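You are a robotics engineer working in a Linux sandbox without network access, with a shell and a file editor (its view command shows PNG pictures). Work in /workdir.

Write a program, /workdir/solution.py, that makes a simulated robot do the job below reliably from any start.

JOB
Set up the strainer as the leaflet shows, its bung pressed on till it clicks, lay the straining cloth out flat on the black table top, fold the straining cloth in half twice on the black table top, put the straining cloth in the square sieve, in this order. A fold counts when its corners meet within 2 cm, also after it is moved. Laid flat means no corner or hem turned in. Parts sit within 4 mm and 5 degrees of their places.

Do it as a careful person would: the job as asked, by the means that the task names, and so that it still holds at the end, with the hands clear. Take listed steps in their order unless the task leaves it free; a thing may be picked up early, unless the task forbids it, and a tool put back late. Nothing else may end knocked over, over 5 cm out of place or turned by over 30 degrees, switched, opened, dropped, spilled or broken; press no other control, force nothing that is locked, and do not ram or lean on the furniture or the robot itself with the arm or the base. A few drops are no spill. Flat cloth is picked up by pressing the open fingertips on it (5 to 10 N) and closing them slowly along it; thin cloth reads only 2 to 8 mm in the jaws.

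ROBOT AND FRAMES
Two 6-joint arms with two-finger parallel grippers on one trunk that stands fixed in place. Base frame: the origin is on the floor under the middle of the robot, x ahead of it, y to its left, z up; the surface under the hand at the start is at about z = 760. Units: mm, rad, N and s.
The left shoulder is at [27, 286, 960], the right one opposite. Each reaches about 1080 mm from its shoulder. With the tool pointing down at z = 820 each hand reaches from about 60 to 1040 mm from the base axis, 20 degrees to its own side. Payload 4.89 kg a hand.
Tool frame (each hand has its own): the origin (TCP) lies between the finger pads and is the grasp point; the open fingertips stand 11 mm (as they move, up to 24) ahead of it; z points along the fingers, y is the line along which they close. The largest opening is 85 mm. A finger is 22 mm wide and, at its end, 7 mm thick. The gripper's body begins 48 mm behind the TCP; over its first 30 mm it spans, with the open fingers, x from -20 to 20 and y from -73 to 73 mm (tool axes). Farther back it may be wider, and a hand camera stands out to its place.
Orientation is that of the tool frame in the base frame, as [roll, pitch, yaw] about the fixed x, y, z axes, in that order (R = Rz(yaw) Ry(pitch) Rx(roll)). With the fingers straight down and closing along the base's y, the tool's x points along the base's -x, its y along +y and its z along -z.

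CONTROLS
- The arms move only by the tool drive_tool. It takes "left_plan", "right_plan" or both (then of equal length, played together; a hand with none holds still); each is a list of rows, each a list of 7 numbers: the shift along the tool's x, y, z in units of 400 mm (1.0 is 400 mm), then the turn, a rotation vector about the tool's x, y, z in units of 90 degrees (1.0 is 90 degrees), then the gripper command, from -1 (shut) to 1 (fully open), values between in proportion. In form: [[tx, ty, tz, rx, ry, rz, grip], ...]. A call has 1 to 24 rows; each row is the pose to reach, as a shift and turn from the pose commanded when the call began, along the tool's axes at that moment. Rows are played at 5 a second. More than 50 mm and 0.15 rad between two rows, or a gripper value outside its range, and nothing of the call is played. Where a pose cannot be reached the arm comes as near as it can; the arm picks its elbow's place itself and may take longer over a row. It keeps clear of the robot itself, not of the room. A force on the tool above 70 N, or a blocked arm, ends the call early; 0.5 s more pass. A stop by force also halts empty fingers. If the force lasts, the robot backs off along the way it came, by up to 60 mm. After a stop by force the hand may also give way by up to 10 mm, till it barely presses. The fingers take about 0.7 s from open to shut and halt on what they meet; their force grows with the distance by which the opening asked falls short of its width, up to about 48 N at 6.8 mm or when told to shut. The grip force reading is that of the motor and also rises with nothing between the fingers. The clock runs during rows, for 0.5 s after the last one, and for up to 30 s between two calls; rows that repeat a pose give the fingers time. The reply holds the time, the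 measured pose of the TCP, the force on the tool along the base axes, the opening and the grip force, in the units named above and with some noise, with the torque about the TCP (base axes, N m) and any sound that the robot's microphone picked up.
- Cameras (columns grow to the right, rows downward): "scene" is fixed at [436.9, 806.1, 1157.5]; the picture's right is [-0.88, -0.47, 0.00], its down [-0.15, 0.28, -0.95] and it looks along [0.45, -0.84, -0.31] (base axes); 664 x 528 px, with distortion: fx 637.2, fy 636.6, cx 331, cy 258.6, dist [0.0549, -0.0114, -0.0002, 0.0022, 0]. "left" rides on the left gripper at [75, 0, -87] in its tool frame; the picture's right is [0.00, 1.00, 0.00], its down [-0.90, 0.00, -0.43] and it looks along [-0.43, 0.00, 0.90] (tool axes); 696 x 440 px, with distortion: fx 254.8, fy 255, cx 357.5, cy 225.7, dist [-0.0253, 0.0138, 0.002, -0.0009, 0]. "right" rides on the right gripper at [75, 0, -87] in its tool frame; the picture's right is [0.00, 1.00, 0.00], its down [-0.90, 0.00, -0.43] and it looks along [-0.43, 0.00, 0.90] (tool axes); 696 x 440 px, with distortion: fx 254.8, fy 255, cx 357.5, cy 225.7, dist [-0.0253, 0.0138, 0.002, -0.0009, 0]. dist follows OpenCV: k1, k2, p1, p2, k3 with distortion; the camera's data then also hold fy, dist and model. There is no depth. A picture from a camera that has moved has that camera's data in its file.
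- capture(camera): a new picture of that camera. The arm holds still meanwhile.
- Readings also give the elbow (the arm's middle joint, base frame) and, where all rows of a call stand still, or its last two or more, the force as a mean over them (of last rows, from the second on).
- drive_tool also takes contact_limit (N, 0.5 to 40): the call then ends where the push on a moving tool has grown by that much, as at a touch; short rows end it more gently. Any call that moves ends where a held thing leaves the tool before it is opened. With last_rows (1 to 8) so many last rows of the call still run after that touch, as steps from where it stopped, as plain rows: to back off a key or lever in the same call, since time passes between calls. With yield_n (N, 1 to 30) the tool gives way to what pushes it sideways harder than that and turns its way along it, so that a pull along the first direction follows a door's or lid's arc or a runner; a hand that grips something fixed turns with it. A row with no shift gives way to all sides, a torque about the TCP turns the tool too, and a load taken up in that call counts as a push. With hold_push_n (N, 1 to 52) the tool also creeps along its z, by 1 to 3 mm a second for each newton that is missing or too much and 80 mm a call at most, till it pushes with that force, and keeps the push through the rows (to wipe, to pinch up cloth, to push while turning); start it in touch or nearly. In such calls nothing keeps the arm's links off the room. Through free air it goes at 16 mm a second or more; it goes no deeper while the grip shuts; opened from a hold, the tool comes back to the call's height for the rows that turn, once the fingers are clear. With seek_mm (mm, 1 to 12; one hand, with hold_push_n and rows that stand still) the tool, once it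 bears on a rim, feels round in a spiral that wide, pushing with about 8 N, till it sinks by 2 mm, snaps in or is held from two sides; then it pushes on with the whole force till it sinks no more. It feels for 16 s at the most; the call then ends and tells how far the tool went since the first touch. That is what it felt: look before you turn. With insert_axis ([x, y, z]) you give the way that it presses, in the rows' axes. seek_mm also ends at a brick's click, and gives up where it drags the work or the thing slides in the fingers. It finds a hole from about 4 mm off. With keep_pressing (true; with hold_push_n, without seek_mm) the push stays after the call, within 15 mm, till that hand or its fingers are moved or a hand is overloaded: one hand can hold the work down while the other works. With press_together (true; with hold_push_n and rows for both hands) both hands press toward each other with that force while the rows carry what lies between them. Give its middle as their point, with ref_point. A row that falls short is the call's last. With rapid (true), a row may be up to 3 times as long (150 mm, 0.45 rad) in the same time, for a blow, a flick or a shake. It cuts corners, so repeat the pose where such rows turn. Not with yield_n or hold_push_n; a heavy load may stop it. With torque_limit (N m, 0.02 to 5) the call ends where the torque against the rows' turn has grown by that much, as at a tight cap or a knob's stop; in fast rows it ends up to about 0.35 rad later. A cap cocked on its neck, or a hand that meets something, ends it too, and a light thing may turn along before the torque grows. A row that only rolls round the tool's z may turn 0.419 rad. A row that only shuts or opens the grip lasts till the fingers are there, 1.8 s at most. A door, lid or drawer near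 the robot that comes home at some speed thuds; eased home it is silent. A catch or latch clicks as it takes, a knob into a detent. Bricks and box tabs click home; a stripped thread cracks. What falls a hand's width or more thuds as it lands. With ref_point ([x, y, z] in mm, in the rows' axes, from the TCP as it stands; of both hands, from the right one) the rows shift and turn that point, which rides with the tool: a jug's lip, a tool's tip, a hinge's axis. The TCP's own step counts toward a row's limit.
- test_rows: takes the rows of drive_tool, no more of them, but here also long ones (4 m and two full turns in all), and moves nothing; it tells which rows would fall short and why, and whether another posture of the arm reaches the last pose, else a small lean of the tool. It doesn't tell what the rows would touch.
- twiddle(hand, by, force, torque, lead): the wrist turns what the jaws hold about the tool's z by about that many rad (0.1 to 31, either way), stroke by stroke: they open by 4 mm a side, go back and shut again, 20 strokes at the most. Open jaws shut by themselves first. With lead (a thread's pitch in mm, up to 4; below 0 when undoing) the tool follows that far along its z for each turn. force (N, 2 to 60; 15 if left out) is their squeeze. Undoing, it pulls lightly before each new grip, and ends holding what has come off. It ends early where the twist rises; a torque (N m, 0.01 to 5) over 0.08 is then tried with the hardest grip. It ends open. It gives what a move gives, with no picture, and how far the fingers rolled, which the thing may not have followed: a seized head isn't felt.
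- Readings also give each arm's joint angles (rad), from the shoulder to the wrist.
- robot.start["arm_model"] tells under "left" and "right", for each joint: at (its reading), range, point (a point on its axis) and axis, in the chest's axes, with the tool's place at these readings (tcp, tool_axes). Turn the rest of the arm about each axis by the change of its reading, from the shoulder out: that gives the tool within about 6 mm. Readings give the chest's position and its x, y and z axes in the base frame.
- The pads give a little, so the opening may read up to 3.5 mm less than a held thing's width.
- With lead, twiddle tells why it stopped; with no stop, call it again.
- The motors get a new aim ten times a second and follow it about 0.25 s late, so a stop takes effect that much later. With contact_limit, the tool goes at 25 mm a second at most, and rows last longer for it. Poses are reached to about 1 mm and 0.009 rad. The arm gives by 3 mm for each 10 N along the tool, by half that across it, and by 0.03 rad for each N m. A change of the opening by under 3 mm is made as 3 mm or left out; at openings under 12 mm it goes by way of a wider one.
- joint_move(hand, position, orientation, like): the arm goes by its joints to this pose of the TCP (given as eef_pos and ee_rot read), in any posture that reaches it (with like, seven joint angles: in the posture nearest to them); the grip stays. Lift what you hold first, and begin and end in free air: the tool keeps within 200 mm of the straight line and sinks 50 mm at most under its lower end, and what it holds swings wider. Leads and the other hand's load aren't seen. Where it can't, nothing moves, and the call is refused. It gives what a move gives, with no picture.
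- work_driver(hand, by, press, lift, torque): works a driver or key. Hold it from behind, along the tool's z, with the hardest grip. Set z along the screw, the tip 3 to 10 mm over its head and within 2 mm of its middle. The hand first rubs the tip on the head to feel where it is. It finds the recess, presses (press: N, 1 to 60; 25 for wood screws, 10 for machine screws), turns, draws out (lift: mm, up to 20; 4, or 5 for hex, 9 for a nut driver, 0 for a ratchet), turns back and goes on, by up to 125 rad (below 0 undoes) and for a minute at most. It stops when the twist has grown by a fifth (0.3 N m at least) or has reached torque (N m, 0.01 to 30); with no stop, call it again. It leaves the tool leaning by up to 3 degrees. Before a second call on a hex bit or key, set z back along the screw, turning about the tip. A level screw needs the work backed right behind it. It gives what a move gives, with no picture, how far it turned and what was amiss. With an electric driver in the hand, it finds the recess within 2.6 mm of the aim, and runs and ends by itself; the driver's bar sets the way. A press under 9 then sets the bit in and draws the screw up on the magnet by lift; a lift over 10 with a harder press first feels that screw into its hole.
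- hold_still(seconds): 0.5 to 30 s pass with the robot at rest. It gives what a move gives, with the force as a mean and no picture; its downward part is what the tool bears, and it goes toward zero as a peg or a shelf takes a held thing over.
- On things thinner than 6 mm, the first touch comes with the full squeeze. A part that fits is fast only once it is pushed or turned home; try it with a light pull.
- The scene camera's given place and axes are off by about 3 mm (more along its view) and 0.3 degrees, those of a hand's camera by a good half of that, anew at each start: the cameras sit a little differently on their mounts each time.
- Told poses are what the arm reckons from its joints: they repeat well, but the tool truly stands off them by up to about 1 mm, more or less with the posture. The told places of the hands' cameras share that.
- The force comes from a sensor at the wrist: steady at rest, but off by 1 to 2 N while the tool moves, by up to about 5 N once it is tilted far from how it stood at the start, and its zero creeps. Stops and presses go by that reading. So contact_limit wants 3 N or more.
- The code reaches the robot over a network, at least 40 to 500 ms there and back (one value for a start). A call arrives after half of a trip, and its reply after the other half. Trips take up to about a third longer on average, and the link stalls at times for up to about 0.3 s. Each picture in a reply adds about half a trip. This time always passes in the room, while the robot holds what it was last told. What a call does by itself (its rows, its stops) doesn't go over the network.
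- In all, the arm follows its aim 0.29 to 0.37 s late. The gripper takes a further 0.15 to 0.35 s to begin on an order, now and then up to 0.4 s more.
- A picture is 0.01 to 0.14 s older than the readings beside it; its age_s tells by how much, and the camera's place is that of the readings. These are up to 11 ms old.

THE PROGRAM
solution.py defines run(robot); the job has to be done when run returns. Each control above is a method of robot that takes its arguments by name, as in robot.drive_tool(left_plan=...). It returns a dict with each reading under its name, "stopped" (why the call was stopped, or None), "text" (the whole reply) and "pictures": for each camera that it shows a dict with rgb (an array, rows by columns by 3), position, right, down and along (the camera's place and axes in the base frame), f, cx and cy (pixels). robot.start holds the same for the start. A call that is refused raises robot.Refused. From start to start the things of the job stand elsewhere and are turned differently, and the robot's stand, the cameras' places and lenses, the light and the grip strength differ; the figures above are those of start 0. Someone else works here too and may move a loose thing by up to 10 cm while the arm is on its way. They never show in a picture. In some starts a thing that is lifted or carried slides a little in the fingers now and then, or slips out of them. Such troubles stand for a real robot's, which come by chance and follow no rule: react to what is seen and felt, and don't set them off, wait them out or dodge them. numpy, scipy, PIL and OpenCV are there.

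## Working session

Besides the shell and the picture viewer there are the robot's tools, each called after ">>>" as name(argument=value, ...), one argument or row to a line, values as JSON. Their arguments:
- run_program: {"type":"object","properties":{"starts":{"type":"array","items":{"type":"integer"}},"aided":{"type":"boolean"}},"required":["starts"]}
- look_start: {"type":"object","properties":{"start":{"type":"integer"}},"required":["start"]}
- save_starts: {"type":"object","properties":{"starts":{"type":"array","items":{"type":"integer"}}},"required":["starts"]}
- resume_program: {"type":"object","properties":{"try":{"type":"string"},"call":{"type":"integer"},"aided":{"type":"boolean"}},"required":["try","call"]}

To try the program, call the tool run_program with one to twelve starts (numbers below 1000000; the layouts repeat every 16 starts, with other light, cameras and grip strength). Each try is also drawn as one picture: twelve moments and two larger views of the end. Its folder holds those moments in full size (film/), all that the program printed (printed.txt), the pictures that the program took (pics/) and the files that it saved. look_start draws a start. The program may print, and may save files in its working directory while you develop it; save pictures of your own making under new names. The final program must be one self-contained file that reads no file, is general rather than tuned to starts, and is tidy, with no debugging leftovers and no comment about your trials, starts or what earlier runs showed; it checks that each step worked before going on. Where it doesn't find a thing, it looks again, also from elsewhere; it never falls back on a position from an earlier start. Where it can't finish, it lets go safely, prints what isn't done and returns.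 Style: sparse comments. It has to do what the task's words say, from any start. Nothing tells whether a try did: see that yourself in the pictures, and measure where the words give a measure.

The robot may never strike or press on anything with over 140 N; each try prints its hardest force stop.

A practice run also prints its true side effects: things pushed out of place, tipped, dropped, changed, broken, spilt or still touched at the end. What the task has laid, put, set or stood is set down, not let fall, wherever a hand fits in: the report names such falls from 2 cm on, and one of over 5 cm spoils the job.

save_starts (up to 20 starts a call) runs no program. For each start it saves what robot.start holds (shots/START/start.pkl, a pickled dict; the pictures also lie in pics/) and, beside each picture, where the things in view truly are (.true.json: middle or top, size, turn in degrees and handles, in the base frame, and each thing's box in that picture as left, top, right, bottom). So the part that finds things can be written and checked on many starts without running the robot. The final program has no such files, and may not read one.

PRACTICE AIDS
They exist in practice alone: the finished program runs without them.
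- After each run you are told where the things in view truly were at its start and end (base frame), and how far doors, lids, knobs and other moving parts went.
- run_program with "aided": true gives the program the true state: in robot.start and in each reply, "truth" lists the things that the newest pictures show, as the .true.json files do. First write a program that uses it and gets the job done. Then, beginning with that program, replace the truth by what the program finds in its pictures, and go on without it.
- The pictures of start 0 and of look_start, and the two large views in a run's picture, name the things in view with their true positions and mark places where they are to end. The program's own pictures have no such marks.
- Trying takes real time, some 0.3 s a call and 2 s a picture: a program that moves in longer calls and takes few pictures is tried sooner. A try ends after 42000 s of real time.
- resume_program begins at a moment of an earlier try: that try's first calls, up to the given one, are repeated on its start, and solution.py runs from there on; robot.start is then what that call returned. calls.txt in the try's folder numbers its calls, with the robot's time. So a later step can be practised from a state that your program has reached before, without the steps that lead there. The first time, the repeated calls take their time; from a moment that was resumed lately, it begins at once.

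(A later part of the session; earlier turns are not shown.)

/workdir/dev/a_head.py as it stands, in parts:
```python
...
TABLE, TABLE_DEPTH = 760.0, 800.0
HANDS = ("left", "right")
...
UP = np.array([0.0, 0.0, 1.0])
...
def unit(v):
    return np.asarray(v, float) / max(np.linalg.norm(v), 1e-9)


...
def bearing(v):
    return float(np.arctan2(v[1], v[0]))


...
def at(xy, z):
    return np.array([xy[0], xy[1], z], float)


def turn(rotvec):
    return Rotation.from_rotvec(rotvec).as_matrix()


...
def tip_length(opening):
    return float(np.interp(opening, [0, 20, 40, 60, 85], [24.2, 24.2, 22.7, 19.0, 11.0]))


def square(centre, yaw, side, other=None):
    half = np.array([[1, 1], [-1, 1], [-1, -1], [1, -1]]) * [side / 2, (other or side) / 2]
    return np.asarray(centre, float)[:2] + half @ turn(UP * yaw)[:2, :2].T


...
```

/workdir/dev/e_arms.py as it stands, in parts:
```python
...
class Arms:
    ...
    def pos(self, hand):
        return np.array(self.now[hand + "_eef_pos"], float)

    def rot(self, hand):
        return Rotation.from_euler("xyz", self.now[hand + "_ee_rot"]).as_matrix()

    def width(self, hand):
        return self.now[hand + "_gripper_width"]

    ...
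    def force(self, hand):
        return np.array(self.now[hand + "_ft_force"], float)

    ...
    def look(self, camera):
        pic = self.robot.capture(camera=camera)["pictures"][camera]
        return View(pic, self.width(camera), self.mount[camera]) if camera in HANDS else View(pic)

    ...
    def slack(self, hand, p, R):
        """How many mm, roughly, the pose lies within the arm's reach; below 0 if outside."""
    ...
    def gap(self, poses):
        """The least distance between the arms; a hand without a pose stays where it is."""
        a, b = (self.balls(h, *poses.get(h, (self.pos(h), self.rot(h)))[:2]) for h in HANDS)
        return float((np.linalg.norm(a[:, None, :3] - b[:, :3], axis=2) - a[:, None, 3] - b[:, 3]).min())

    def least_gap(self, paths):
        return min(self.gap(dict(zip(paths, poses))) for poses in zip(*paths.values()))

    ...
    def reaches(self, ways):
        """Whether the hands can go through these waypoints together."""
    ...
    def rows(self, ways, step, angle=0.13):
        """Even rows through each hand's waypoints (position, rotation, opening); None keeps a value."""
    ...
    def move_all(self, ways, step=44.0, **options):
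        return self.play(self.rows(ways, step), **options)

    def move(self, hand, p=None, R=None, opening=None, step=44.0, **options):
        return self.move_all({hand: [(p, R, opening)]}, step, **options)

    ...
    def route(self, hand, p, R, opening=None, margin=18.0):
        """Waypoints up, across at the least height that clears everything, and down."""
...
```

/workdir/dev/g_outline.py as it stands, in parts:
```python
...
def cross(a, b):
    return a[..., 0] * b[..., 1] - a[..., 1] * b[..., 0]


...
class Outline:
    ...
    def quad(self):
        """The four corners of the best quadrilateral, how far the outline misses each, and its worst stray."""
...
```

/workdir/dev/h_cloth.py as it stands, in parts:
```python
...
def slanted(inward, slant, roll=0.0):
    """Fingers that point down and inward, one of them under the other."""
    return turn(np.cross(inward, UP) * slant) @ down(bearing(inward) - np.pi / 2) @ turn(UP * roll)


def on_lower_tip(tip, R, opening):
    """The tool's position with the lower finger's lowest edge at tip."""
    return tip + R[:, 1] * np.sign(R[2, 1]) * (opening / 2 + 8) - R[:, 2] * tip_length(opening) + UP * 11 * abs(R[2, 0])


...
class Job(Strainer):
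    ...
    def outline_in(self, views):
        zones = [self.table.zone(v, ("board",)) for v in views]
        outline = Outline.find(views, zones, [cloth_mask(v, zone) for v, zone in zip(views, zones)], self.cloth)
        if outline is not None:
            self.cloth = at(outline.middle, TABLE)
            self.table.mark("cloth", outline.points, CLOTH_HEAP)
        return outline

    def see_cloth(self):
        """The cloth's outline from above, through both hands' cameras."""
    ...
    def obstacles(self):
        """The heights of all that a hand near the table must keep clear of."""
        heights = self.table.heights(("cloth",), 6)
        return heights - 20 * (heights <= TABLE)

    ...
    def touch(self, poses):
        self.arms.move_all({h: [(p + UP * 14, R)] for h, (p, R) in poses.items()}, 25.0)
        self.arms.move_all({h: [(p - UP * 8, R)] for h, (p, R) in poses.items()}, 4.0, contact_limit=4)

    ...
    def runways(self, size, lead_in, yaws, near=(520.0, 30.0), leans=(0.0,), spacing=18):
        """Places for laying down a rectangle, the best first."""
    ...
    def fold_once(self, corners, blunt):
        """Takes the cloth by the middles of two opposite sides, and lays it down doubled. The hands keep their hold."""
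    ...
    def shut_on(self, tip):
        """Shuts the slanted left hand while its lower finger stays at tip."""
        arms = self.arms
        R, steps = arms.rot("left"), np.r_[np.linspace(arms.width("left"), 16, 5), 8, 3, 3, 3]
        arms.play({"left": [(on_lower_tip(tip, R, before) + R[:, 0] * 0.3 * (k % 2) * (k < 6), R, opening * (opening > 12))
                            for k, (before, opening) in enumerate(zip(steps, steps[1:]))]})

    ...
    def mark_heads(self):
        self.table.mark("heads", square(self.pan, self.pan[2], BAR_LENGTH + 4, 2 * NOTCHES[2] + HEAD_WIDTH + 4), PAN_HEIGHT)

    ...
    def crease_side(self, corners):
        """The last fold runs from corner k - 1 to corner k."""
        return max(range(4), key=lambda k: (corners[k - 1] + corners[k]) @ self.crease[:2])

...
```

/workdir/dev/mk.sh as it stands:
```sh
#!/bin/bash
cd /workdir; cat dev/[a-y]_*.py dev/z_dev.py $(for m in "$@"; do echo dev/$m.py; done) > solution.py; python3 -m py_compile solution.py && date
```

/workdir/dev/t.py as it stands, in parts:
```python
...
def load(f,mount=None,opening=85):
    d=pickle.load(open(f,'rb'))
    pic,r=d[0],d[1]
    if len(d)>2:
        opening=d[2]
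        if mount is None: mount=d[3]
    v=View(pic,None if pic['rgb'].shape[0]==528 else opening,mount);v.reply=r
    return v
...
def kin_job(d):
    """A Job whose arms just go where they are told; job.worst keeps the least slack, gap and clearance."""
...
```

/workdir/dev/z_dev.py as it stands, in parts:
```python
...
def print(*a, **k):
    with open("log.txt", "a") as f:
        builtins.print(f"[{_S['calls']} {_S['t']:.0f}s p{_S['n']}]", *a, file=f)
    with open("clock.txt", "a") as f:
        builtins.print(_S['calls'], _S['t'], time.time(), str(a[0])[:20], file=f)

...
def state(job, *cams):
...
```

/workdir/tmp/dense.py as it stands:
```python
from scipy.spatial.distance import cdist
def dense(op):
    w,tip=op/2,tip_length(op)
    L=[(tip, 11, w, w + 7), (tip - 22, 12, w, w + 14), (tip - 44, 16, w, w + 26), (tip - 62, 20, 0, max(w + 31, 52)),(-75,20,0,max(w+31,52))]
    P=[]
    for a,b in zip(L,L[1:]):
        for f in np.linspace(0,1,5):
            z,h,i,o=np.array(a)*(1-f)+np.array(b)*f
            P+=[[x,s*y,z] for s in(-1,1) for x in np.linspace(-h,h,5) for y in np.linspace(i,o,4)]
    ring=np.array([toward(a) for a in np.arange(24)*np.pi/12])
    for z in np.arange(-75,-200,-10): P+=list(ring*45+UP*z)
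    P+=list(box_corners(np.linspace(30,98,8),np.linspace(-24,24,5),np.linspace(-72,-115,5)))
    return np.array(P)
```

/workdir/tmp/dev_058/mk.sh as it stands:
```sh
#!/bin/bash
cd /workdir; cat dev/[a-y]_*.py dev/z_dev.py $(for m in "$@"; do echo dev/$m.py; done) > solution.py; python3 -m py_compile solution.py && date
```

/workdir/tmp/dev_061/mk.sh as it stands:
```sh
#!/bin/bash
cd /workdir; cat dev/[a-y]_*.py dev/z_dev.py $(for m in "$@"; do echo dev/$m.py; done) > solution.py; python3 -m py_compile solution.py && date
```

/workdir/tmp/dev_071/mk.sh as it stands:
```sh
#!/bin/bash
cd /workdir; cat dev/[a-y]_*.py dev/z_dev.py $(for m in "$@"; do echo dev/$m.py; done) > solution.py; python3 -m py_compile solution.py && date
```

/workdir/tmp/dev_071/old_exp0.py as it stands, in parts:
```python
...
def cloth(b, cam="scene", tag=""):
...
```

```bash
cd /workdir; sed -n 36,127p dev/g_outline.py; cat dev/y_run.py; cat dev/stdata.py | cut -c1-200; cat dev/gp; cat tmp/k3.py
```

```text
            self.straight.append(outline.SPACING * (3 + np.argmax(np.r_[off[3:] > 1.5, True])))
        inside = self.tip + np.array([a * lines[0][1] + b * lines[1][1]
                                      for a in range(6, 50, 3) for b in range(6, 56 - a, 3)])
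        inside = np.c_[inside, np.full(len(inside), TABLE + 2)]
        levels = [np.log(v.sample(v.grey, inside) + 10) for v in outline.views if v.sees(inside).all()]
        self.rough = np.mean([level.std() for level in levels]) if levels else 0.1
        self.quality = np.exp(-0.5 * ((self.angle - 90) / 16) ** 2 - max(self.blunt - 3, 0) / 8 - self.rough / 0.15)
        self.quality *= np.clip(min(self.straight) / 70, 0.4, 1)


class Outline:
    """The cloth's outline on a level, as evenly spaced points, anticlockwise."""

    SPACING = 2.0

    def __init__(self, views, grid, z, blob, unknown):
        self.views, self.grid, self.z = views, grid, z
        contour = max(cv2.findContours(blob.astype(np.uint8), cv2.RETR_EXTERNAL, cv2.CHAIN_APPROX_NONE)[0], key=len)
        points = ndimage.gaussian_filter1d(grid.place(contour[:, 0, ::-1]), 1.0, axis=0, mode="wrap")
        self.area = cross(points, np.roll(points, -1, 0)).sum() / 2
        points, self.area = points[::int(np.sign(self.area))], abs(self.area)
        way = np.r_[0, np.cumsum(np.linalg.norm(np.diff(points, axis=0), axis=1))]
        self.points = np.stack([np.interp(np.arange(0, way[-1], self.SPACING), way, c) for c in points.T], 1)
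        self.cut = grid.value(morph(unknown, cv2.MORPH_DILATE, 3), self.points, True)
        self.middle = (self.points.min(0) + self.points.max(0)) / 2

    @classmethod
    def find(cls, views, zones, masks, near, z=TABLE + 2):
        grid = Grid(near[:2] - 450, near[:2] + 450, 1.25)
        plane = grid.plane(z)
        seen = np.array([v.sample((zone & (v.clear > 0)).astype(np.uint8) * 255, plane) > 250 for v, zone in zip(views, zones)])
        hit = np.array([v.sample(mask.astype(np.uint8) * 255, plane) > 127 for v, mask in zip(views, masks)])
        found = blobs(morph((hit | ~seen).all(0) & seen.any(0), cv2.MORPH_OPEN, 1), 4000 / grid.step ** 2)
        return cls(views, grid, z, found[0], ~seen.any(0)) if found else None

    def stretch(self, first, last):
        return self.points[np.arange(first, last, 1 if last > first else -1) % len(self.points)]

    def corners(self):
        ahead, behind = (np.roll(self.points, s * 12, 0) - self.points for s in (-1, 1))
        inner = np.arctan2(cross(ahead, behind), (ahead * behind).sum(1)) % (2 * np.pi)
        sharpest = (inner == ndimage.minimum_filter1d(inner, 21, mode="wrap")) & (inner < np.radians(145))
        return [Corner(self, i) for i in np.flatnonzero(sharpest & ~ndimage.maximum_filter1d(self.cut, 15, mode="wrap"))]

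    def hem(self, corner, sense):
        """The outline from a corner on, for as long as it runs without a kink."""
        run = self.stretch(corner.index, corner.index + sense * 165)
        heading = np.unwrap(np.arctan2(*(run[8:] - run[:-8]).T[::-1]))
        kink = np.abs(heading[8:] - heading[:-8]) > 0.5
        kink |= np.abs(heading[8:] - heading[4]) > 0.8
        kink[:6] = False
        return run[:10 + np.argmax(np.r_[kink, True])]

    def to_bulge(self, corner, rng):
        """The outline from a corner to a place that stands well out to one side of it."""
        offsets = self.points - corner.tip
        score = np.abs(cross(offsets, unit(offsets.mean(0)))) + 25 * np.sign(cross(offsets, offsets.mean(0))) * rng.normal()
        score -= np.maximum(np.abs(np.linalg.norm(offsets, axis=1) - rng.uniform(170, 250)) - 30, 0)
        count = int(wrap(np.argmax(score) - corner.index, len(self.points)))
        return self.stretch(corner.index, corner.index + np.sign(count) * max(abs(count) + 13, 40))

    def steps(self, a, b):
        return int(wrap(b.index - a.index, len(self.points)))

    def between(self, a, b):
        """The outline's length between two corners, the shorter way round, and how far it strays from straight."""
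        run = self.stretch(a.index, a.index + self.steps(a, b))
        return len(run) * self.SPACING, np.abs(cross(run - a.tip, unit(b.tip - a.tip))).max()

    def quad(self):
        """The four corners of the best quadrilateral, how far the outline misses each, and its worst stray."""
        box = cv2.boxPoints(cv2.minAreaRect(self.points.astype(np.float32)))
        box = box[np.argsort([bearing(c - box.mean(0)) for c in box])]
        ends = [int(np.argmax(self.points @ (unit(c - box[k - 1]) + unit(c - box[(k + 1) % 4])))) for k, c in enumerate(box)]
        sides = [self.stretch(a, a + max((b - a) % len(self.points), 12)) for a, b in zip(ends, np.roll(ends, -1))]
        lines = [[fit_line(part) for part in (side[4:][:len(side) // 3 + 2], side[:-4][-len(side) // 3 - 2:])] for side in sides]
        corners = np.array([crossing(lines[k - 1][1], lines[k][0]) for k in range(4)])
        blunt = np.array([np.linalg.norm(self.points - c, axis=1).min() for c in corners])
        stray = max(np.abs(cross(side - corners[k], unit(corners[(k + 1) % 4] - corners[k]))).max() for k, side in enumerate(sides))
        return corners, blunt, stray

    def shadows(self, polygon):
        """The area of narrow shadows within a polygon, such as a flap casts."""
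        inside, areas = morph(self.grid.polygon(polygon), cv2.MORPH_ERODE, 10) > 0, []
        for view in self.views:
            grey = cv2.GaussianBlur(view.sample(view.grey.astype(np.float32), self.grid.plane(self.z)), (0, 0), 1.0)
            areas.append((inside & (grey < 0.85 * cv2.morphologyEx(grey, cv2.MORPH_CLOSE, disc(8)))).sum() * self.grid.step ** 2)
        return min(areas)


def side_lengths(corners):
    return np.linalg.norm(np.roll(corners, -1, 0) - corners, axis=1)


def run(robot):
    job = Job(robot)
    steps = [("press the bung on", job.do_bung), ("seat the bars", job.do_bars), ("seat the sieve", job.do_sieve),
             ("spread the cloth, fold it twice and put it in the sieve", job.do_cloth)]
    try:
        while steps:
            steps[0][1]()
            del steps[0]
    except GiveUp as trouble:
        print(f"Stopped: {trouble}. Not done: {'; '.join(name for name, _ in steps)}.")
        job.recover()
    else:
        print("The job is done.")

def resumed(robot):
    import zlib, base64
    st = pickle.loads(zlib.decompress(base64.b64decode(b'eJzt3V+M5ed5F/BzvHEcLCNasmqDSumqqswKlZA0lCQlxac2xMXTXYLT9B9tsrv2Osdk47XsMVVMgw6VvM6ioWqaY7hogQUk/gguKDcoQsIjkBAKEirihgsuVkXcgeCqotyEza43zU5+7z5
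    job = Job(robot)
    job.table.__dict__.update(st["table"] | {"grid": job.table.grid})
    job.table.edge = job.table.grid.xy[job.table.top][:, 0].min() - 4
    job.pan, job.sieve, job.arms.mount = st["pan"], st["sieve"], st["mount"]
    job.table.mark("sieve", square(job.sieve, job.sieve[3], SIEVE_SIDE), job.sieve[2] - TABLE + 2)
    pickle.dump(st, open("state.pkl", "wb"))
    _S["cloth"] = True
    return job
#!/bin/bash
# gp RUN [size] : log and close crops of the grip pictures
d=$1; grep -v truth /workdir/runs/$d/log.txt | sed -E 's/, \(8[45][^)]*\)\]/]/; s/, /,/g' | cut -c1-200
/workdir/dev/py <<EOF
ims=[];r=Run('$d')
for n in range(1,len(r)+1):
    v=r[n]
    if v.meta.get('tag')!='grip': continue
    size=${2:-170};c=v.project(v.tcp+v.tool[:,2]*26)
    im=cv2.resize(cv2.getRectSubPix(bgr(v),(size,size),(float(c[0]),float(c[1]))),(370,370),interpolation=cv2.INTER_CUBIC)
    im=(255*(im/255.)**.7).astype(np.uint8);cv2.putText(im,f"p{n}",(3,14),0,.5,(0,255,255),1);ims.append(im)
mont(ims,'/workdir/tmp/a.png',4,1)
EOF
import sys
log=lambda *a:None
from scipy.spatial.distance import cdist
for L in range(16):
  for dy in (0,):
    job=kin_job(LAYOUTS[L]);arms=job.arms;job.span=266
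    r=job.runways((312,312),80,np.pi+np.radians([0,8,-8,16,-16,25,-25]))[0]
    c=square(r.centre,bearing(r.way)+dy,312)
    def free():
        held=at(arms.tip("right"),TABLE)
        along, inward = -job.crease, np.cross(job.crease, UP)
        arms.look=lambda h:type("V",(),dict(grey=np.ones(3),sample=lambda s,*a:np.zeros(4)))()
        arms.inspect("left", job.cloth, 0.0, 420, 75)
        k=held+along*HEM_OUT-inward*GRIP_IN
        job.doubled_outline=lambda v:([k,k+inward*312],0)
        return k,k+inward*312
    job.free_corners=free
    out=[]
    def wrapf(name):
        f=getattr(job,name)
        def g(*a,**k):
            v=f(*a,**k); b={k[0]:v for k,v in bad(job).items()}
            if b: out.append((name,b))
            return v
        setattr(job,name,g)
    for n in ('fold_once','release_crease','grip_corner','turn_over','scoop','carry_in'): wrapf(n)
    try:
        job.fold_twice(c,np.zeros(4))
        cc=square(job.cloth,bearing(job.crease),156)
        job.put_in_sieve(cc)
    except Mishap as e: out.append(('FAIL',str(e)))
    print(L,dy,job.cloth[:2].round(),out)
```

```bash
cd /workdir; cat dev/m20.py | head -50; ls runs | tail -12
```

```text
def main(robot):
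    job = Job(robot); arms = job.arms
    arms.move_all({"left": [(np.array([560., 420, 1100]), down())], "right": [(np.array([480., -100, 1000]), down(-np.pi / 2))]})
    for lean in (0.7, 0.4):
      for y, angle, z in ((-130, 0, 10), (-50, 0, 10), (0, 1.2, 90), (50, 1.8, 104), (120, np.pi, 10), (200, np.pi, 10), (260, np.pi, 10)):
        Q = down(-np.pi / 2, roll=lean); R = turn(-Q[:, 2] * angle) @ Q
        lead = [(on_tips(np.array([480., y, 860]), turn(-Q[:, 2] * a) @ Q), turn(-Q[:, 2] * a) @ Q, 0) for a in (angle / 3, 2 * angle / 3, angle)]
        xs = np.arange(440, 259, -10.0)
        path = lead + [(on_tips(np.array([x, y, TABLE + z]), R), R, 0) for x in xs]
        r = robot._r.test_rows(**arms.plans({"right": path}))
        log(lean, y, r["text"][:260].replace("\n", " "), [round(arms.slack("right", p, R)) for p, R, _ in path[3::6]])
114_start48
114_start58
114_start66
115_start111
115_start39
115_start40
115_start48
115_start58
115_start66
116_start39
117_start39
118_start39
```

```bash
cd /workdir; cat > tmp/k4.py <<'E'
log=lambda *a:None
out={}
for L in range(16):
    job=kin_job(LAYOUTS[L]);arms=job.arms;job.span=266
    r=job.runways((312,312),80,np.pi+np.radians([0,8,-8,16,-16,25,-25]))[0]
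    c=square(r.centre,bearing(r.way),312)
    job.fold_once(c,np.zeros(4))
    inward=np.cross(job.crease,UP)
    out[L]=(job.cloth.copy(),inward,job.obstacles())
    print(L,job.cloth[:2].round(),round(bearing(inward)-np.pi/2,2),job.pan.round(),job.table.edge)
pickle.dump(out,open('/workdir/tmp/mids.pkl','wb'))
E
time dev/py < tmp/k4.py; cat runs/117_start39/log.txt | grep -v truth | cut -c1-220 | head -20
```

```text
plan [0] [('left', array([555., 138.]), 0.0), ('right', array([ 555., -130.]), 0.0)]
pinched [('left', 4.0), ('right', 4.0)]
span 264.6666666666667
lay [438.  61.] [-1.  0.] 1 0 0.7
0 [501.  61.] 0.0 [821. 319.   0.] 353.0
plan [0] [('left', array([519., 243.]), 0.0), ('right', array([519., -25.]), 0.0)]
pinched [('left', 4.0), ('right', 4.0)]
span 264.6666666666667
lay [486. 107.] [-0.98 -0.17] 1 3 0.7
1 [549. 118.] 0.17 [666. 469.   1.] 251.0
plan [0] [('left', array([426.,  48.]), 0.0), ('right', array([ 426., -220.]), 0.0)]
pinched [('left', 4.0), ('right', 4.0)]
span 264.6666666666667
lay [348.  -1.] [-0.98 -0.17] 1 12 0.55
2 [411.  10.] 0.17 [642. 215.   1.] 251.0
plan [0] [('left', array([558., 147.]), 0.0), ('right', array([ 558., -121.]), 0.0)]
pinched [('left', 4.0), ('right', 4.0)]
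span 264.6666666666667
lay [438.  61.] [-1.  0.] 1 0 0.7
3 [501.  61.] 0.0 [806. 314.  -0.] 353.0
plan [0] [('left', array([519., 219.]), 0.0), ('right', array([519., -49.]), 0.0)]
pinched [('left', 4.0), ('right', 4.0)]
span 264.6666666666667
lay [438.  62.] [-0.98 -0.17] 1 1 0.7
4 [501.  73.] 0.17 [677. 450.   1.] 302.0
plan [0] [('left', array([555., 141.]), 0.0), ('right', array([ 555., -127.]), 0.0)]
pinched [('left', 4.0), ('right', 4.0)]
span 264.6666666666667
lay [438.  61.] [-1.  0.] 1 0 0.7
5 [501.  61.] 0.0 [739. 354.   1.] 353.0
plan [0] [('left', array([459., 234.]), 0.0), ('right', array([459., -34.]), 0.0)]
pinched [('left', 4.0), ('right', 4.0)]
span 264.66666666666663
lay [462. 114.] [-0.94 -0.34] 1 4 0.7
6 [522. 136.] 0.35 [732. 388.   1.] 254.0
plan [0] [('left', array([521., 158.]), 0.0), ('right', array([ 559., -108.]), 0.0)]
pinched [('left', 4.0), ('right', 4.0)]
span 264.66666666666663
lay [342.  20.] [-0.98 -0.17] 1 0 0.7
7 [405.  31.] 0.17 [602. 344.  -1.] 206.0
plan [0] [('left', array([404., 221.]), 0.0), ('right', array([442., -45.]), 0.0)]
pinched [('left', 4.0), ('right', 4.0)]
span 264.66666666666663
lay [369.  54.] [-0.94 -0.34] 1 0 0.7
8 [429.  76.] 0.35 [561. 416.   0.] 206.0
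plan [0] [('left', array([519., 165.]), 0.0), ('right', array([ 519., -103.]), 0.0)]
pinched [('left', 4.0), ('right', 4.0)]
span 264.6666666666667
lay [414.  43.] [-1.  0.] 1 0 0.7
9 [477.  43.] 0.0 [710. 382.   1.] 203.0
plan [0] [('left', array([504., 159.]), 0.0), ('right', array([ 504., -109.]), 0.0)]
pinched [('left', 4.0), ('right', 4.0)]
span 264.6666666666667
lay [381.  -3.] [-0.98  0.17] 1 0 0.7
10 [444. -14.] -0.17 [518. 347.   0.] 206.0
plan [0] [('left', array([516., 201.]), 0.0), ('right', array([516., -67.]), 0.0)]
pinched [('left', 4.0), ('right', 4.0)]
span 264.6666666666667
lay [414.  32.] [-0.98 -0.17] 1 0 0.7
11 [477.  43.] 0.17 [615. 435.  -1.] 203.0
plan [0] [('left', array([519., 234.]), 0.0), ('right', array([519., -34.]), 0.0)]
pinched [('left', 4.0), ('right', 4.0)]
span 264.6666666666667
lay [468.  92.] [-0.98 -0.17] 1 2 0.7
12 [531. 103.] 0.17 [727. 450.  -1.] 302.0
plan [0] [('left', array([513., 174.]), 0.0), ('right', array([513., -94.]), 0.0)]
pinched [('left', 4.0), ('right', 4.0)]
span 264.6666666666667
lay [414.  43.] [-1.  0.] 1 0 0.7
13 [477.  43.] 0.0 [717. 371.  -0.] 254.0
plan [0] [('left', array([558.,  99.]), 0.0), ('right', array([ 558., -169.]), 0.0)]
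pinched [('left', 4.0), ('right', 4.0)]
span 264.6666666666667
lay [432.  28.] [-1.  0.] 1 0 0.7
14 [495.  28.] 0.0 [761. 274.  -0.] 353.0
plan [0] [('left', array([468., 263.]), 0.0), ('right', array([354.,  21.]), 0.0)]
pinched [('left', 4.0), ('right', 4.0)]
span 264.6666666666667
lay [422. 128.] [-0.87 -0.5 ] 1 25 0.25
15 [477. 160.] 0.52 [676. 358.   1.] 203.0
[4 694s p3] STATE before [[314.0, 26.0], [474.0, 41.0], [460.0, 201.0], [298.0, 185.0]] ([(85.3, [369, 220, 341]), (84.8, [438, -461, 260])], [[459, 196, 6], [454, 199, 2], [451, 198, 1], [453, 193, 1]], 'gap', 9)
[7 701s p3] lip [ 0.47 -8.26  2.63] [0.2 0.9 0.5]
[10 702s p5] STATE 0 0 0.5 [ 0.5 -8.3  2.5] ([(30.4, [393, 38, 10]), (84.8, [439, -461, 260])], [[459, 196, 6], [454, 199, 2], [451, 198, 1], [453, 193, 1]], 'gap', 9)
[13 705s p7] STATE 14 0 0.5 [-0.3  5.9  3. ] ([(30.4, [392, 52, 10]), (84.8, [439, -461, 260])], [[459, 197, 6], [454, 199, 2], [451, 198, 1], [453, 194, 1]], 'gap', 9)
[16 708s p9] STATE 24 7 0.5 [-2.2 15.   9.4] ([(30.4, [391, 61, 17]), (84.8, [439, -461, 260])], [[460, 199, 6], [454, 202, 2], [451, 201, 1], [454, 196, 1]], 'gap', 10)
[19 710s p11] STATE 34 14 0.8 [-2.5 25.9 17.1] ([(30.4, [391, 70, 28]), (84.8, [439, -461, 260])], [[461, 204, 6], [455, 207, 2], [452, 206, 1], [455, 201, 1]], 'gap', 10)
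[22 712s p13] STATE 40 17 1.1 [-3.7 31.6 19. ] ([(30.4, [390, 72, 32]), (84.8, [438, -461, 260])], [[461, 206, 6], [456, 208, 2], [453, 208, 1], [455, 203, 1]], 'gap', 9)
[25 715s p15] STATE 53 10 1.1 [-4.6 45.  13. ] ([(30.4, [389, 85, 26]), (84.8, [439, -461, 260])], [[459, 218, 7], [454, 220, 2], [451, 219, 1], [453, 215, 1]], 'gap', 10)
[28 719s p17] STATE shut ([(1.7, [390, 78, 15]), (84.8, [438, -461, 260])], [[462, 216, 6], [455, 220, 2], [452, 219, 1], [454, 214, 1]], 'gap', 11)
real	1m39.518s
user	1m37.703s
sys	0m1.290s
```

```bash
cd /workdir; cat > tmp/k5.py <<'E'
exec(open('/workdir/tmp/dense.py').read())
from scipy.spatial import cKDTree
M=pickle.load(open('/workdir/tmp/mids.pkl','rb'))
job=kin_job(LAYOUTS[0]);arms=job.arms
def lipq(lip,R,w): return lip + R[:,1]*np.sign(R[2,1])*w/2 - R[:,2]*tip_length(w)
PR,PL=dense(56),dense(36)
res=[]
inward=np.array([0,1.,0]);along=np.array([1.,0,0])
def poses(mid,inward,c):
    sR,yR,rho,fR,sL,yL,fL,d=c
    along=np.cross(inward,UP)
    iR=turn(-UP*yR)@inward;iL=turn(UP*yL)@inward
    Q=turn(-iR*rho)@slanted(iR,sR,fR);R=slanted(iL,sL,fL)
    pr=lipq(mid-along*d+inward*20+UP*32,Q,56)
    return [((lipq(mid+inward*x+UP*6-iL*b,R,36),R),(pr,Q)) for x,b in ((40,0),(40,35))]
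for c in itertools.product((0.25,0.4,0.5),(0,0.3,0.6,0.9),(0,0.2,0.4,0.6),(0,np.pi),(0.7,0.9,1.0),(0,0.3,0.6),(0,np.pi),(34,44)):
    hh=[]
    for (pl,R),(pr,Q) in poses(np.array([480,40,TABLE]),inward,c):
        A=pl+PL@R.T;B=pr+PR@Q.T
        hh.append(cKDTree(A).query(B)[0].min())
    if min(hh)<10: continue
    g=[];s=[]
    for L,(mid,inw,H) in M.items():
        l,r=poses(mid,inw,c)[0]
        g.append(arms.gap({'left':l,'right':r}));s.append(min(arms.slack('left',*l),arms.slack('right',*r)))
    res.append((min(g),np.median(g),min(hh),min(s),c))
res.sort(key=lambda r:-r[0])
pickle.dump(res,open('/workdir/tmp/res.pkl','wb'))
for rho in (0,0.2,0.4,0.6):
    print('rho',rho)
    for r in [r for r in res if r[4][2]==rho and r[3]>0][:7]: print(np.round(r[:4]),np.round(r[4],1))
E
time dev/py < tmp/k5.py
```

```text
rho 0
[ 11.  11.  16. 104.] [ 0.5  0.3  0.   0.   1.   0.6  3.1 44. ]
[ 10.  10.  14. 104.] [ 0.4  0.3  0.   0.   1.   0.6  0.  44. ]
[ 10.  10.  14. 104.] [ 0.4  0.3  0.   0.   1.   0.6  3.1 44. ]
[ 10.  10.  11. 104.] [ 0.5  0.   0.   0.   1.   0.6  3.1 44. ]
[  8.   8.  14. 104.] [ 0.4  0.   0.   0.   1.   0.6  3.1 44. ]
[  8.   8.  11. 104.] [ 0.2  0.3  0.   0.   1.   0.6  0.  44. ]
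[  8.   8.  11. 104.] [ 0.2  0.3  0.   0.   1.   0.6  3.1 44. ]
rho 0.2
[ 22.  22.  29. 104.] [ 0.5  0.   0.2  0.   1.   0.6  3.1 44. ]
[ 21.  21.  28. 104.] [ 0.4  0.   0.2  0.   1.   0.6  3.1 44. ]
[ 21.  21.  25. 120.] [ 0.5  0.   0.2  0.   0.9  0.6  3.1 44. ]
[ 20.  20.  26. 104.] [ 0.2  0.   0.2  0.   1.   0.6  3.1 44. ]
[ 20.  20.  22. 104.] [ 0.2  0.   0.2  0.   1.   0.6  0.  44. ]
[ 19.  19.  25. 127.] [ 0.4  0.   0.2  0.   0.9  0.6  3.1 44. ]
[ 18.  18.  19. 116.] [ 0.5  0.3  0.2  0.   1.   0.3  3.1 44. ]
rho 0.4
[28. 28. 29. 91.] [ 0.5  0.   0.4  0.   1.   0.6  3.1 44. ]
[ 27.  27.  22. 106.] [ 0.4  0.   0.4  0.   1.   0.3  3.1 44. ]
[ 27.  27.  29. 104.] [ 0.4  0.   0.4  0.   1.   0.6  3.1 44. ]
[26. 26. 29. 91.] [ 0.5  0.   0.4  0.   0.9  0.6  3.1 44. ]
[ 25.  25.  28. 104.] [ 0.2  0.   0.4  0.   1.   0.6  0.  44. ]
[ 25.  25.  28. 104.] [ 0.2  0.   0.4  0.   1.   0.6  3.1 44. ]
[ 25.  25.  29. 106.] [ 0.4  0.   0.4  0.   0.9  0.6  3.1 44. ]
rho 0.6
[33. 33. 28. 73.] [ 0.5  0.   0.6  0.   1.   0.3  3.1 44. ]
[32. 32. 29. 73.] [ 0.5  0.   0.6  0.   1.   0.6  3.1 44. ]
[32. 32. 29. 87.] [ 0.4  0.   0.6  0.   1.   0.3  3.1 44. ]
[32. 32. 27. 73.] [ 0.5  0.   0.6  0.   0.9  0.3  3.1 44. ]
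[31. 31. 29. 87.] [ 0.4  0.   0.6  0.   1.   0.6  3.1 44. ]
[31. 31. 28. 87.] [ 0.4  0.   0.6  0.   0.9  0.3  3.1 44. ]
[31. 31. 30. 73.] [ 0.5  0.   0.6  0.   0.9  0.6  3.1 44. ]
real	0m20.832s
user	0m20.918s
sys	0m0.079s
```

```bash
cd /workdir; dev/py <<'E'
res=pickle.load(open('/workdir/tmp/res.pkl','rb'))
for rho in (0.2,0.4,0.6):
  for fL in (0,np.pi):
    print('rho',rho,fL)
    for r in [r for r in res if r[4][2]==rho and r[3]>0 and r[4][5]==0 and r[4][6]==fL and r[4][4]<1][:4]: print(np.round(r[:4]),np.round(r[4],1))
E
grep -h "would meet" runs/*/log.txt | cut -c1-200 | sort | uniq -c | sort -rn | head
```

```text
rho 0.2 0
rho 0.2 3.141592653589793
rho 0.4 0
rho 0.4 3.141592653589793
[ 10.  14.  13. 102.] [ 0.5  0.3  0.4  0.   0.9  0.   3.1 44. ]
[  0.   4.  12. 121.] [ 0.4  0.3  0.4  0.   0.7  0.   3.1 44. ]
[ -3.   2.  10. 102.] [ 0.5  0.3  0.4  0.   0.7  0.   3.1 44. ]
[-11.  15.  13. 121.] [ 0.4  0.3  0.4  0.   0.9  0.   3.1 44. ]
rho 0.6 0
rho 0.6 3.141592653589793
[25. 25. 20. 97.] [ 0.4  0.3  0.6  0.   0.7  0.   3.1 44. ]
[25. 25. 20. 97.] [ 0.5  0.3  0.6  0.   0.7  0.   3.1 44. ]
[20. 24. 20. 97.] [ 0.5  0.3  0.6  0.   0.9  0.   3.1 44. ]
[20. 24. 17.  9.] [ 0.5  0.3  0.6  3.1  0.9  0.   3.1 44. ]
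      1 [98 324s p0]    >> left hand out of reach, approached as far as the arm can: row 24 (row 24: the arm would meet the other arm; short by 3.0 mm and 0.0 rad) | stops so far: 10
      1 [98 299s p0]    >> left hand out of reach, approached as far as the arm can: row 20 (row 20: the arm would meet the other arm; short by 5.0 mm and 0.0 rad) | stops so far: 9, the hardest at 71 N
      1 [97 318s p0]    >> left hand would fall short: row 24 (row 24: the arm would meet the other arm; short by 3.0 mm and 0.0 rad; another posture of the 
      1 [97 294s p0]    >> left hand would fall short: row 20 (row 20: the arm would meet the other arm; short by 5.0 mm and 0.0 rad; another posture of the 
      1 [89 291s p0]    >> left hand out of reach, approached as far as the arm can: row 21 (row 21: the arm would meet the other arm; short by 6.0 mm and 0.0 rad) | stops so far: 7, the hardest at 83 N
      1 [88 286s p0]    >> left hand would fall short: row 21 (row 21: the arm would meet the other arm; short by 6.0 mm and 0.0 rad; another posture of the 
      1 [83 258s p0]    >> left hand out of reach, approached as far as the arm can: row 18 (row 18: the arm would meet the other arm; short by 5.0 mm and 0.0 rad) | stops so far: 11, the hardest at 76 N
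      1 [82 254s p0]    >> left hand would fall short: row 18 (row 18: the arm would meet the other arm; short by 5.0 mm and 0.0 rad; another posture of the 
      1 [8 60s p0] right -1.6 255 0.9 [(22, 'X'), (3, 'X'), (-10, 'X'), (-20, 'X'), (-28, 'X')] right hand would fall short: row 8, 9 (row 8: the arm would meet the robot's body; short by 24.0 mm and 0.0 rad;
      1 [8 60s p0] right -1.6 255 0.7 [(10, 'X'), (45, 'X'), (25, 'X'), (11, 'X'), (0, 'X')] right hand would fall short: row 8, 9 (row 8: the arm would meet the robot's body; short by 10.0 mm and 0.0 rad; no
```

```bash
cd /workdir; cat > dev/x.py <<'E'

def on_lip(lip, R, opening):
    return lip + R[:, 1] * np.sign(R[2, 1]) * opening / 2 - R[:, 2] * tip_length(opening)

def lip_of(arms, h):
    return arms.pos(h) - on_lip(np.zeros(3), arms.rot(h), arms.width(h))

def EXP(job):
    arms = job.arms
    job.mark_heads()
    job.crease = np.array(CREASE)
    job.cloth = np.array(NEAR)
    o = job.outline_in([arms.look(h) for h in HANDS]) if SEEN else job.see_cloth()
    corners = o.quad()[0]
    k = job.crease_side(corners)
    along = at(unit(corners[k] - corners[k - 1]), 0)
    inward = np.cross(UP, along)
    mid = at((corners[k - 1] + corners[k]) / 2, TABLE)
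    log("STATE before", corners.round().tolist(), state(job))
    W, D, YAW = 56, 42, 0.45
    iL = turn(UP * YAW) @ inward
    RL = slanted(iL, 0.9, FLIP)
    arms.move_all({"left": arms.route("left", on_lower_tip(mid + along * 110 - inward * 50 + UP * 90, RL, 36), RL, 36.0)})
    Q = slanted(inward, 0.3)
    base = mid - along * D
    p = on_lower_tip(base - inward * 14, Q, W)
    arms.move_all({"right": arms.route("right", p + UP * 40, Q, W)})
    job.touch({"right": (p, Q)})
    z0 = lip_of(arms, "right")[2] + 0.2
    log("lip", lip_of(arms, "right") - mid, arms.force("right"), arms.gap({}))
    def rpose(x, z, s, rho):
        Q = turn(-inward * rho) @ slanted(inward, s)
        return on_lip(at(base, z0) + inward * x + UP * z, Q, W), Q
    def show(tag):
        log("STATE", tag, [(lip_of(arms, h) - mid).round() for h in HANDS], round(arms.gap({})), state(job, "left"))
    arms.move_all({"right": [rpose(*q) for q in ((5, 0, .3, 0), (11, 7, .3, 0), (17, 16, .35, .1))]}, 3.0); show("lifted")
    arms.move_all({"right": [rpose(*q) for q in ((26, 29, .45, .3), (36, 42, .5, .4))]}, 3.0); show("high")
    end = mid + inward * 44 + UP * 1.5
    ways = {"left": [(on_lower_tip(end - iL * 60 + UP * 30, RL, 36),), (on_lower_tip(end - iL * 55, RL, 36),), (on_lower_tip(end, RL, 36),)]}
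    log("reaches", arms.reaches(ways), arms.least_gap(arms.rows(ways, 20)))
    arms.move_all({"left": ways["left"][:2]}, 12.0); show("before")
    arms.move_all({"left": ways["left"][2:]}, 5.0); show("under")
    arms.move_all({"right": [rpose(18, 36, .5, .45), (rpose(-10, 80, .5, .5)[0] - along * 40, rpose(-10, 80, .5, .5)[1])]}, 6.0); show("off")
    job.shut_on(end); show("shut")
    arms.move("left", arms.pos("left") + UP * 30 + inward * 10, step=6.0); show("up")

CREASE, NEAR, SEEN = [0.3, -0.95, 0], [400.0, 110.0, TABLE], True
FLIP = 0.0
E
dev/mk.sh stdata m18 x
```

```text
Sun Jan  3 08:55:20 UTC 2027
```

>>> resume_program(
  try="115_start39",
  call=331,
  aided=true,
)

```text
start 39: the program ran to its end; ended at 694 s after 4 calls; force stops 0; side effects: none; picture: runs/119_start39/film.png
truly, at the start (base frame, mm): straining pan middle [602.0, 342.0, 790.0], turned -81.0 degrees; support bar middle [398.0, -309.0, 781.0], turned -84.0 degrees; support bar middle [443.0, -303.0, 781.0], turned -84.0 degrees; support bar middle [489.0, -298.0, 781.0], turned -84.0 degrees; square sieve middle [668.0, -323.0, 786.0], turned -39.0 degrees; drain bung middle [465.0, 168.0, 772.0], turned 95.0 degrees; straining cloth middle [624.0, -8.0, 778.0], its own corners [[616.0, -38.0, 761.0], [695.0, -56.0, 770.0], [708.0, 47.0, 761.0], [486.0, 25.0, 761.0]], 33% lying open; black table top top [625.0, 50.0, 760.0], turned 0.0 degrees; square sieve top [668.0, -323.0, 772.0], turned -39.0 degrees; sieve board middle [565.0, -290.0, 768.0], turned -84.0 degrees; strainer leaflet middle [923.0, 137.0, 893.0], turned -93.0 degrees
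truly, at the end (base frame, mm): straining pan middle [602.0, 342.0, 790.0], turned -81.0 degrees; support bar middle [533.0, 333.0, 803.0], turned -81.0 degrees; support bar middle [601.0, 343.0, 803.0], turned -80.0 degrees; support bar middle [672.0, 354.0, 803.0], turned -81.0 degrees; square sieve middle [602.0, 341.0, 827.0], turned 9.0 degrees; straining cloth middle [389.0, 115.0, 762.0], its own corners [[459.0, 196.0, 766.0], [454.0, 199.0, 762.0], [451.0, 198.0, 761.0], [453.0, 193.0, 761.0]], 27% lying open; black table top top [625.0, 50.0, 760.0], turned 0.0 degrees; square sieve top [602.0, 341.0, 813.0], turned -81.0 degrees
<run_path>.Mishap: the left hand can't get there
```

```bash
cd /workdir; cut -c1-330 runs/119_start39/log.txt | grep -v truth | head -20; tail -3 runs/119_start39/calls.txt | cut -c1-300
```

```text
[3 0s p3] STATE before [[314.0, 26.0], [474.0, 41.0], [460.0, 201.0], [298.0, 185.0]] ([(85.3, [369, 220, 341]), (84.8, [369, -9, 341])], [[459, 196, 6], [454, 199, 2], [451, 198, 1], [453, 193, 1]], 'gap', 9)
[4 694s p3]    >> left hand out of reach, approached as far as the arm can: row 5 (row 5: the arm would meet the other arm; short by 11.0 mm and 0.035 rad)
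[4 694s p3] Traceback (most recent call last):
  File "solution.py", line 2766, in run
    main(Spy(robot))
    ~~~~^^^^^^^^^^^^
  File "solution.py", line 2796, in main
    EXP(job)
    ~~~^^^^^
  File "solution.py", line 2819, in EXP
    arms.move_all({"left": arms.route("left", on_lower_tip(mid + along * 110 - inward * 50 + UP * 90, RL, 36), RL, 36.0)})
    ~~~~~~~~~~~~~^^^^^^^^^^^^^^^^^^^^^^^^^^^^^^^^^^^^^^^^^^^^^^^^^^^^^^^^^^^^^^^^^^^^^^^^^^^^^^^^^^^^^^^^^^^^^^^^^^^^^^^^^
  File "solution.py", line 872, in move_all
    return self.play(self.rows(ways, step), **options)
           ~~~~~~~~~^^^^^^^^^^^^^^^^^^^^^^^^^^^^^^^^^^
  File "solution.py", line 846, in play
    raise Mishap(f"the {hand} hand can't get there")
<run_path>.Mishap: the left hand can't get there

333 690.2 s capture
334 691.1 s capture
335 693.8 s drive_tool
```

```bash
cd /workdir; python3 - <<'E'
s=open('dev/x.py').read()
s=s.replace('''    arms.move_all({"left": arms.route("left", on_lower_tip(mid + along * 110 - inward * 50 + UP * 90, RL, 36), RL, 36.0)})
''','''    arms.move("left", at(mid + along * 190 + inward * 110, TABLE + 230), slanted(inward, 0, FLIP), 36.0)
''')
s=s.replace('''ways = {"left": [(on_lower_tip(end - iL * 60 + UP * 30, RL, 36),),''','''arms.move("left", on_lower_tip(mid + along * 110 - inward * 20 + UP * 90, RL, 36), RL, step=30.0); show("near")
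    ways = {"left": [(on_lower_tip(end - iL * 60 + UP * 30, RL, 36),),''')
open('dev/x.py','w').write(s)
E
dev/mk.sh stdata m18 x
```

```text
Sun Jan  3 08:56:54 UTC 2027
```

>>> resume_program(
  try="115_start39",
  call=331,
  aided=true,
)

```text
start 39: the program ran to its end; ended at 732 s after 31 calls; force stops 0; side effects: none; picture: runs/120_start39/film.png
truly, at the start (base frame, mm): straining pan middle [602.0, 342.0, 790.0], turned -81.0 degrees; support bar middle [398.0, -309.0, 781.0], turned -84.0 degrees; support bar middle [443.0, -303.0, 781.0], turned -84.0 degrees; support bar middle [489.0, -298.0, 781.0], turned -84.0 degrees; square sieve middle [668.0, -323.0, 786.0], turned -39.0 degrees; drain bung middle [465.0, 168.0, 772.0], turned 95.0 degrees; straining cloth middle [624.0, -8.0, 778.0], its own corners [[616.0, -38.0, 761.0], [695.0, -56.0, 770.0], [708.0, 47.0, 761.0], [486.0, 25.0, 761.0]], 33% lying open; black table top top [625.0, 50.0, 760.0], turned 0.0 degrees; square sieve top [668.0, -323.0, 772.0], turned -39.0 degrees; sieve board middle [565.0, -290.0, 768.0], turned -84.0 degrees; strainer leaflet middle [923.0, 137.0, 893.0], turned -93.0 degrees
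truly, at the end (base frame, mm): straining pan middle [602.0, 342.0, 790.0], turned -81.0 degrees; support bar middle [533.0, 333.0, 803.0], turned -81.0 degrees; support bar middle [601.0, 343.0, 803.0], turned -80.0 degrees; support bar middle [672.0, 354.0, 803.0], turned -81.0 degrees; square sieve middle [602.0, 341.0, 827.0], turned 9.0 degrees; straining cloth middle [374.0, 151.0, 762.0], its own corners [[451.0, 225.0, 767.0], [446.0, 228.0, 762.0], [443.0, 227.0, 761.0], [445.0, 222.0, 761.0]], 27% lying open; black table top top [625.0, 50.0, 760.0], turned 0.0 degrees; square sieve top [602.0, 341.0, 813.0], turned -81.0 degrees; sieve board middle [565.0, -290.0, 768.0], turned -84.0 degrees
```

```bash
cd /workdir; dev/gp 120_start39 300
```

```text
[3 0s p3] STATE before [[314.0,26.0],[474.0,41.0],[460.0,201.0],[298.0,185.0]] ([(85.3,[369,220,341])],[[459,196,6],[454,199,2],[451,198,1],[453,193,1]],'gap',9)
[7 700s p3] lip [-40.96  -9.91   0.96] [-0.6  0.5  0.8] 167.24537149279027
[10 703s p5] STATE lifted [array([181.,109.,207.]),array([-43., 13., 17.])] 174 ([(36.3,[573,161,207]),(56.1,[347,72,27])],[[460,197,6],[454,199,2],[451,198,1],[454,194,1]],'gap',10)
[13 707s p7] STATE high [array([181.,109.,207.]),array([-46., 32., 43.])] 215 ([(36.3,[573,161,207]),(56.1,[341,89,55])],[[459,196,7],[454,199,2],[451,198,1],[454,194,1]],'gap',10)
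[16 711s p9] STATE near [array([109., -6., 96.]),array([-46., 31., 43.])] 134 ([(36.3,[497,37,111]),(56.1,[341,89,55])],[[459,196,7],[454,199,2],[451,198,1],[454,194,1]],'gap',10)
[16 711s p9] reaches False -6.0497535986160855
[19 715s p11] STATE before [array([22., 2., 8.]),array([-46., 31., 43.])] 43 ([(36.3,[410,45,22]),(56.1,[341,89,55])],[[459,196,7],[454,199,2],[451,198,1],[454,194,1]],'gap',10)
[22 719s p13] STATE under [array([-6.,48., 8.]),array([-46., 31., 43.])] -6 ([(36.3,[382,91,22]),(56.1,[341,89,55])],[[451,225,6],[446,228,2],[443,227,1],[445,222,1]],'gap',9)
[25 724s p15] STATE off [array([-6.,48., 8.]),array([-81.,-18., 81.])] 29 ([(36.3,[382,91,22]),(56.1,[305,39,93])],[[451,225,6],[446,228,2],[443,227,1],[445,222,1]],'gap',9)
[28 728s p17] STATE shut [array([-8.,49., 9.]),array([-80.,-18., 81.])] 40 ([(0.0,[386,82,9]),(56.1,[305,39,93])],[[451,225,7],[446,228,2],[443,227,1],[445,222,1]],'gap',10)
[31 731s p19] STATE up [array([-9.,59.,39.]),array([-80.,-18., 81.])] 30 ([(0.0,[385,92,39]),(56.1,[305,39,93])],[[451,225,7],[446,228,2],[443,227,1],[445,222,1]],'gap',10)
```

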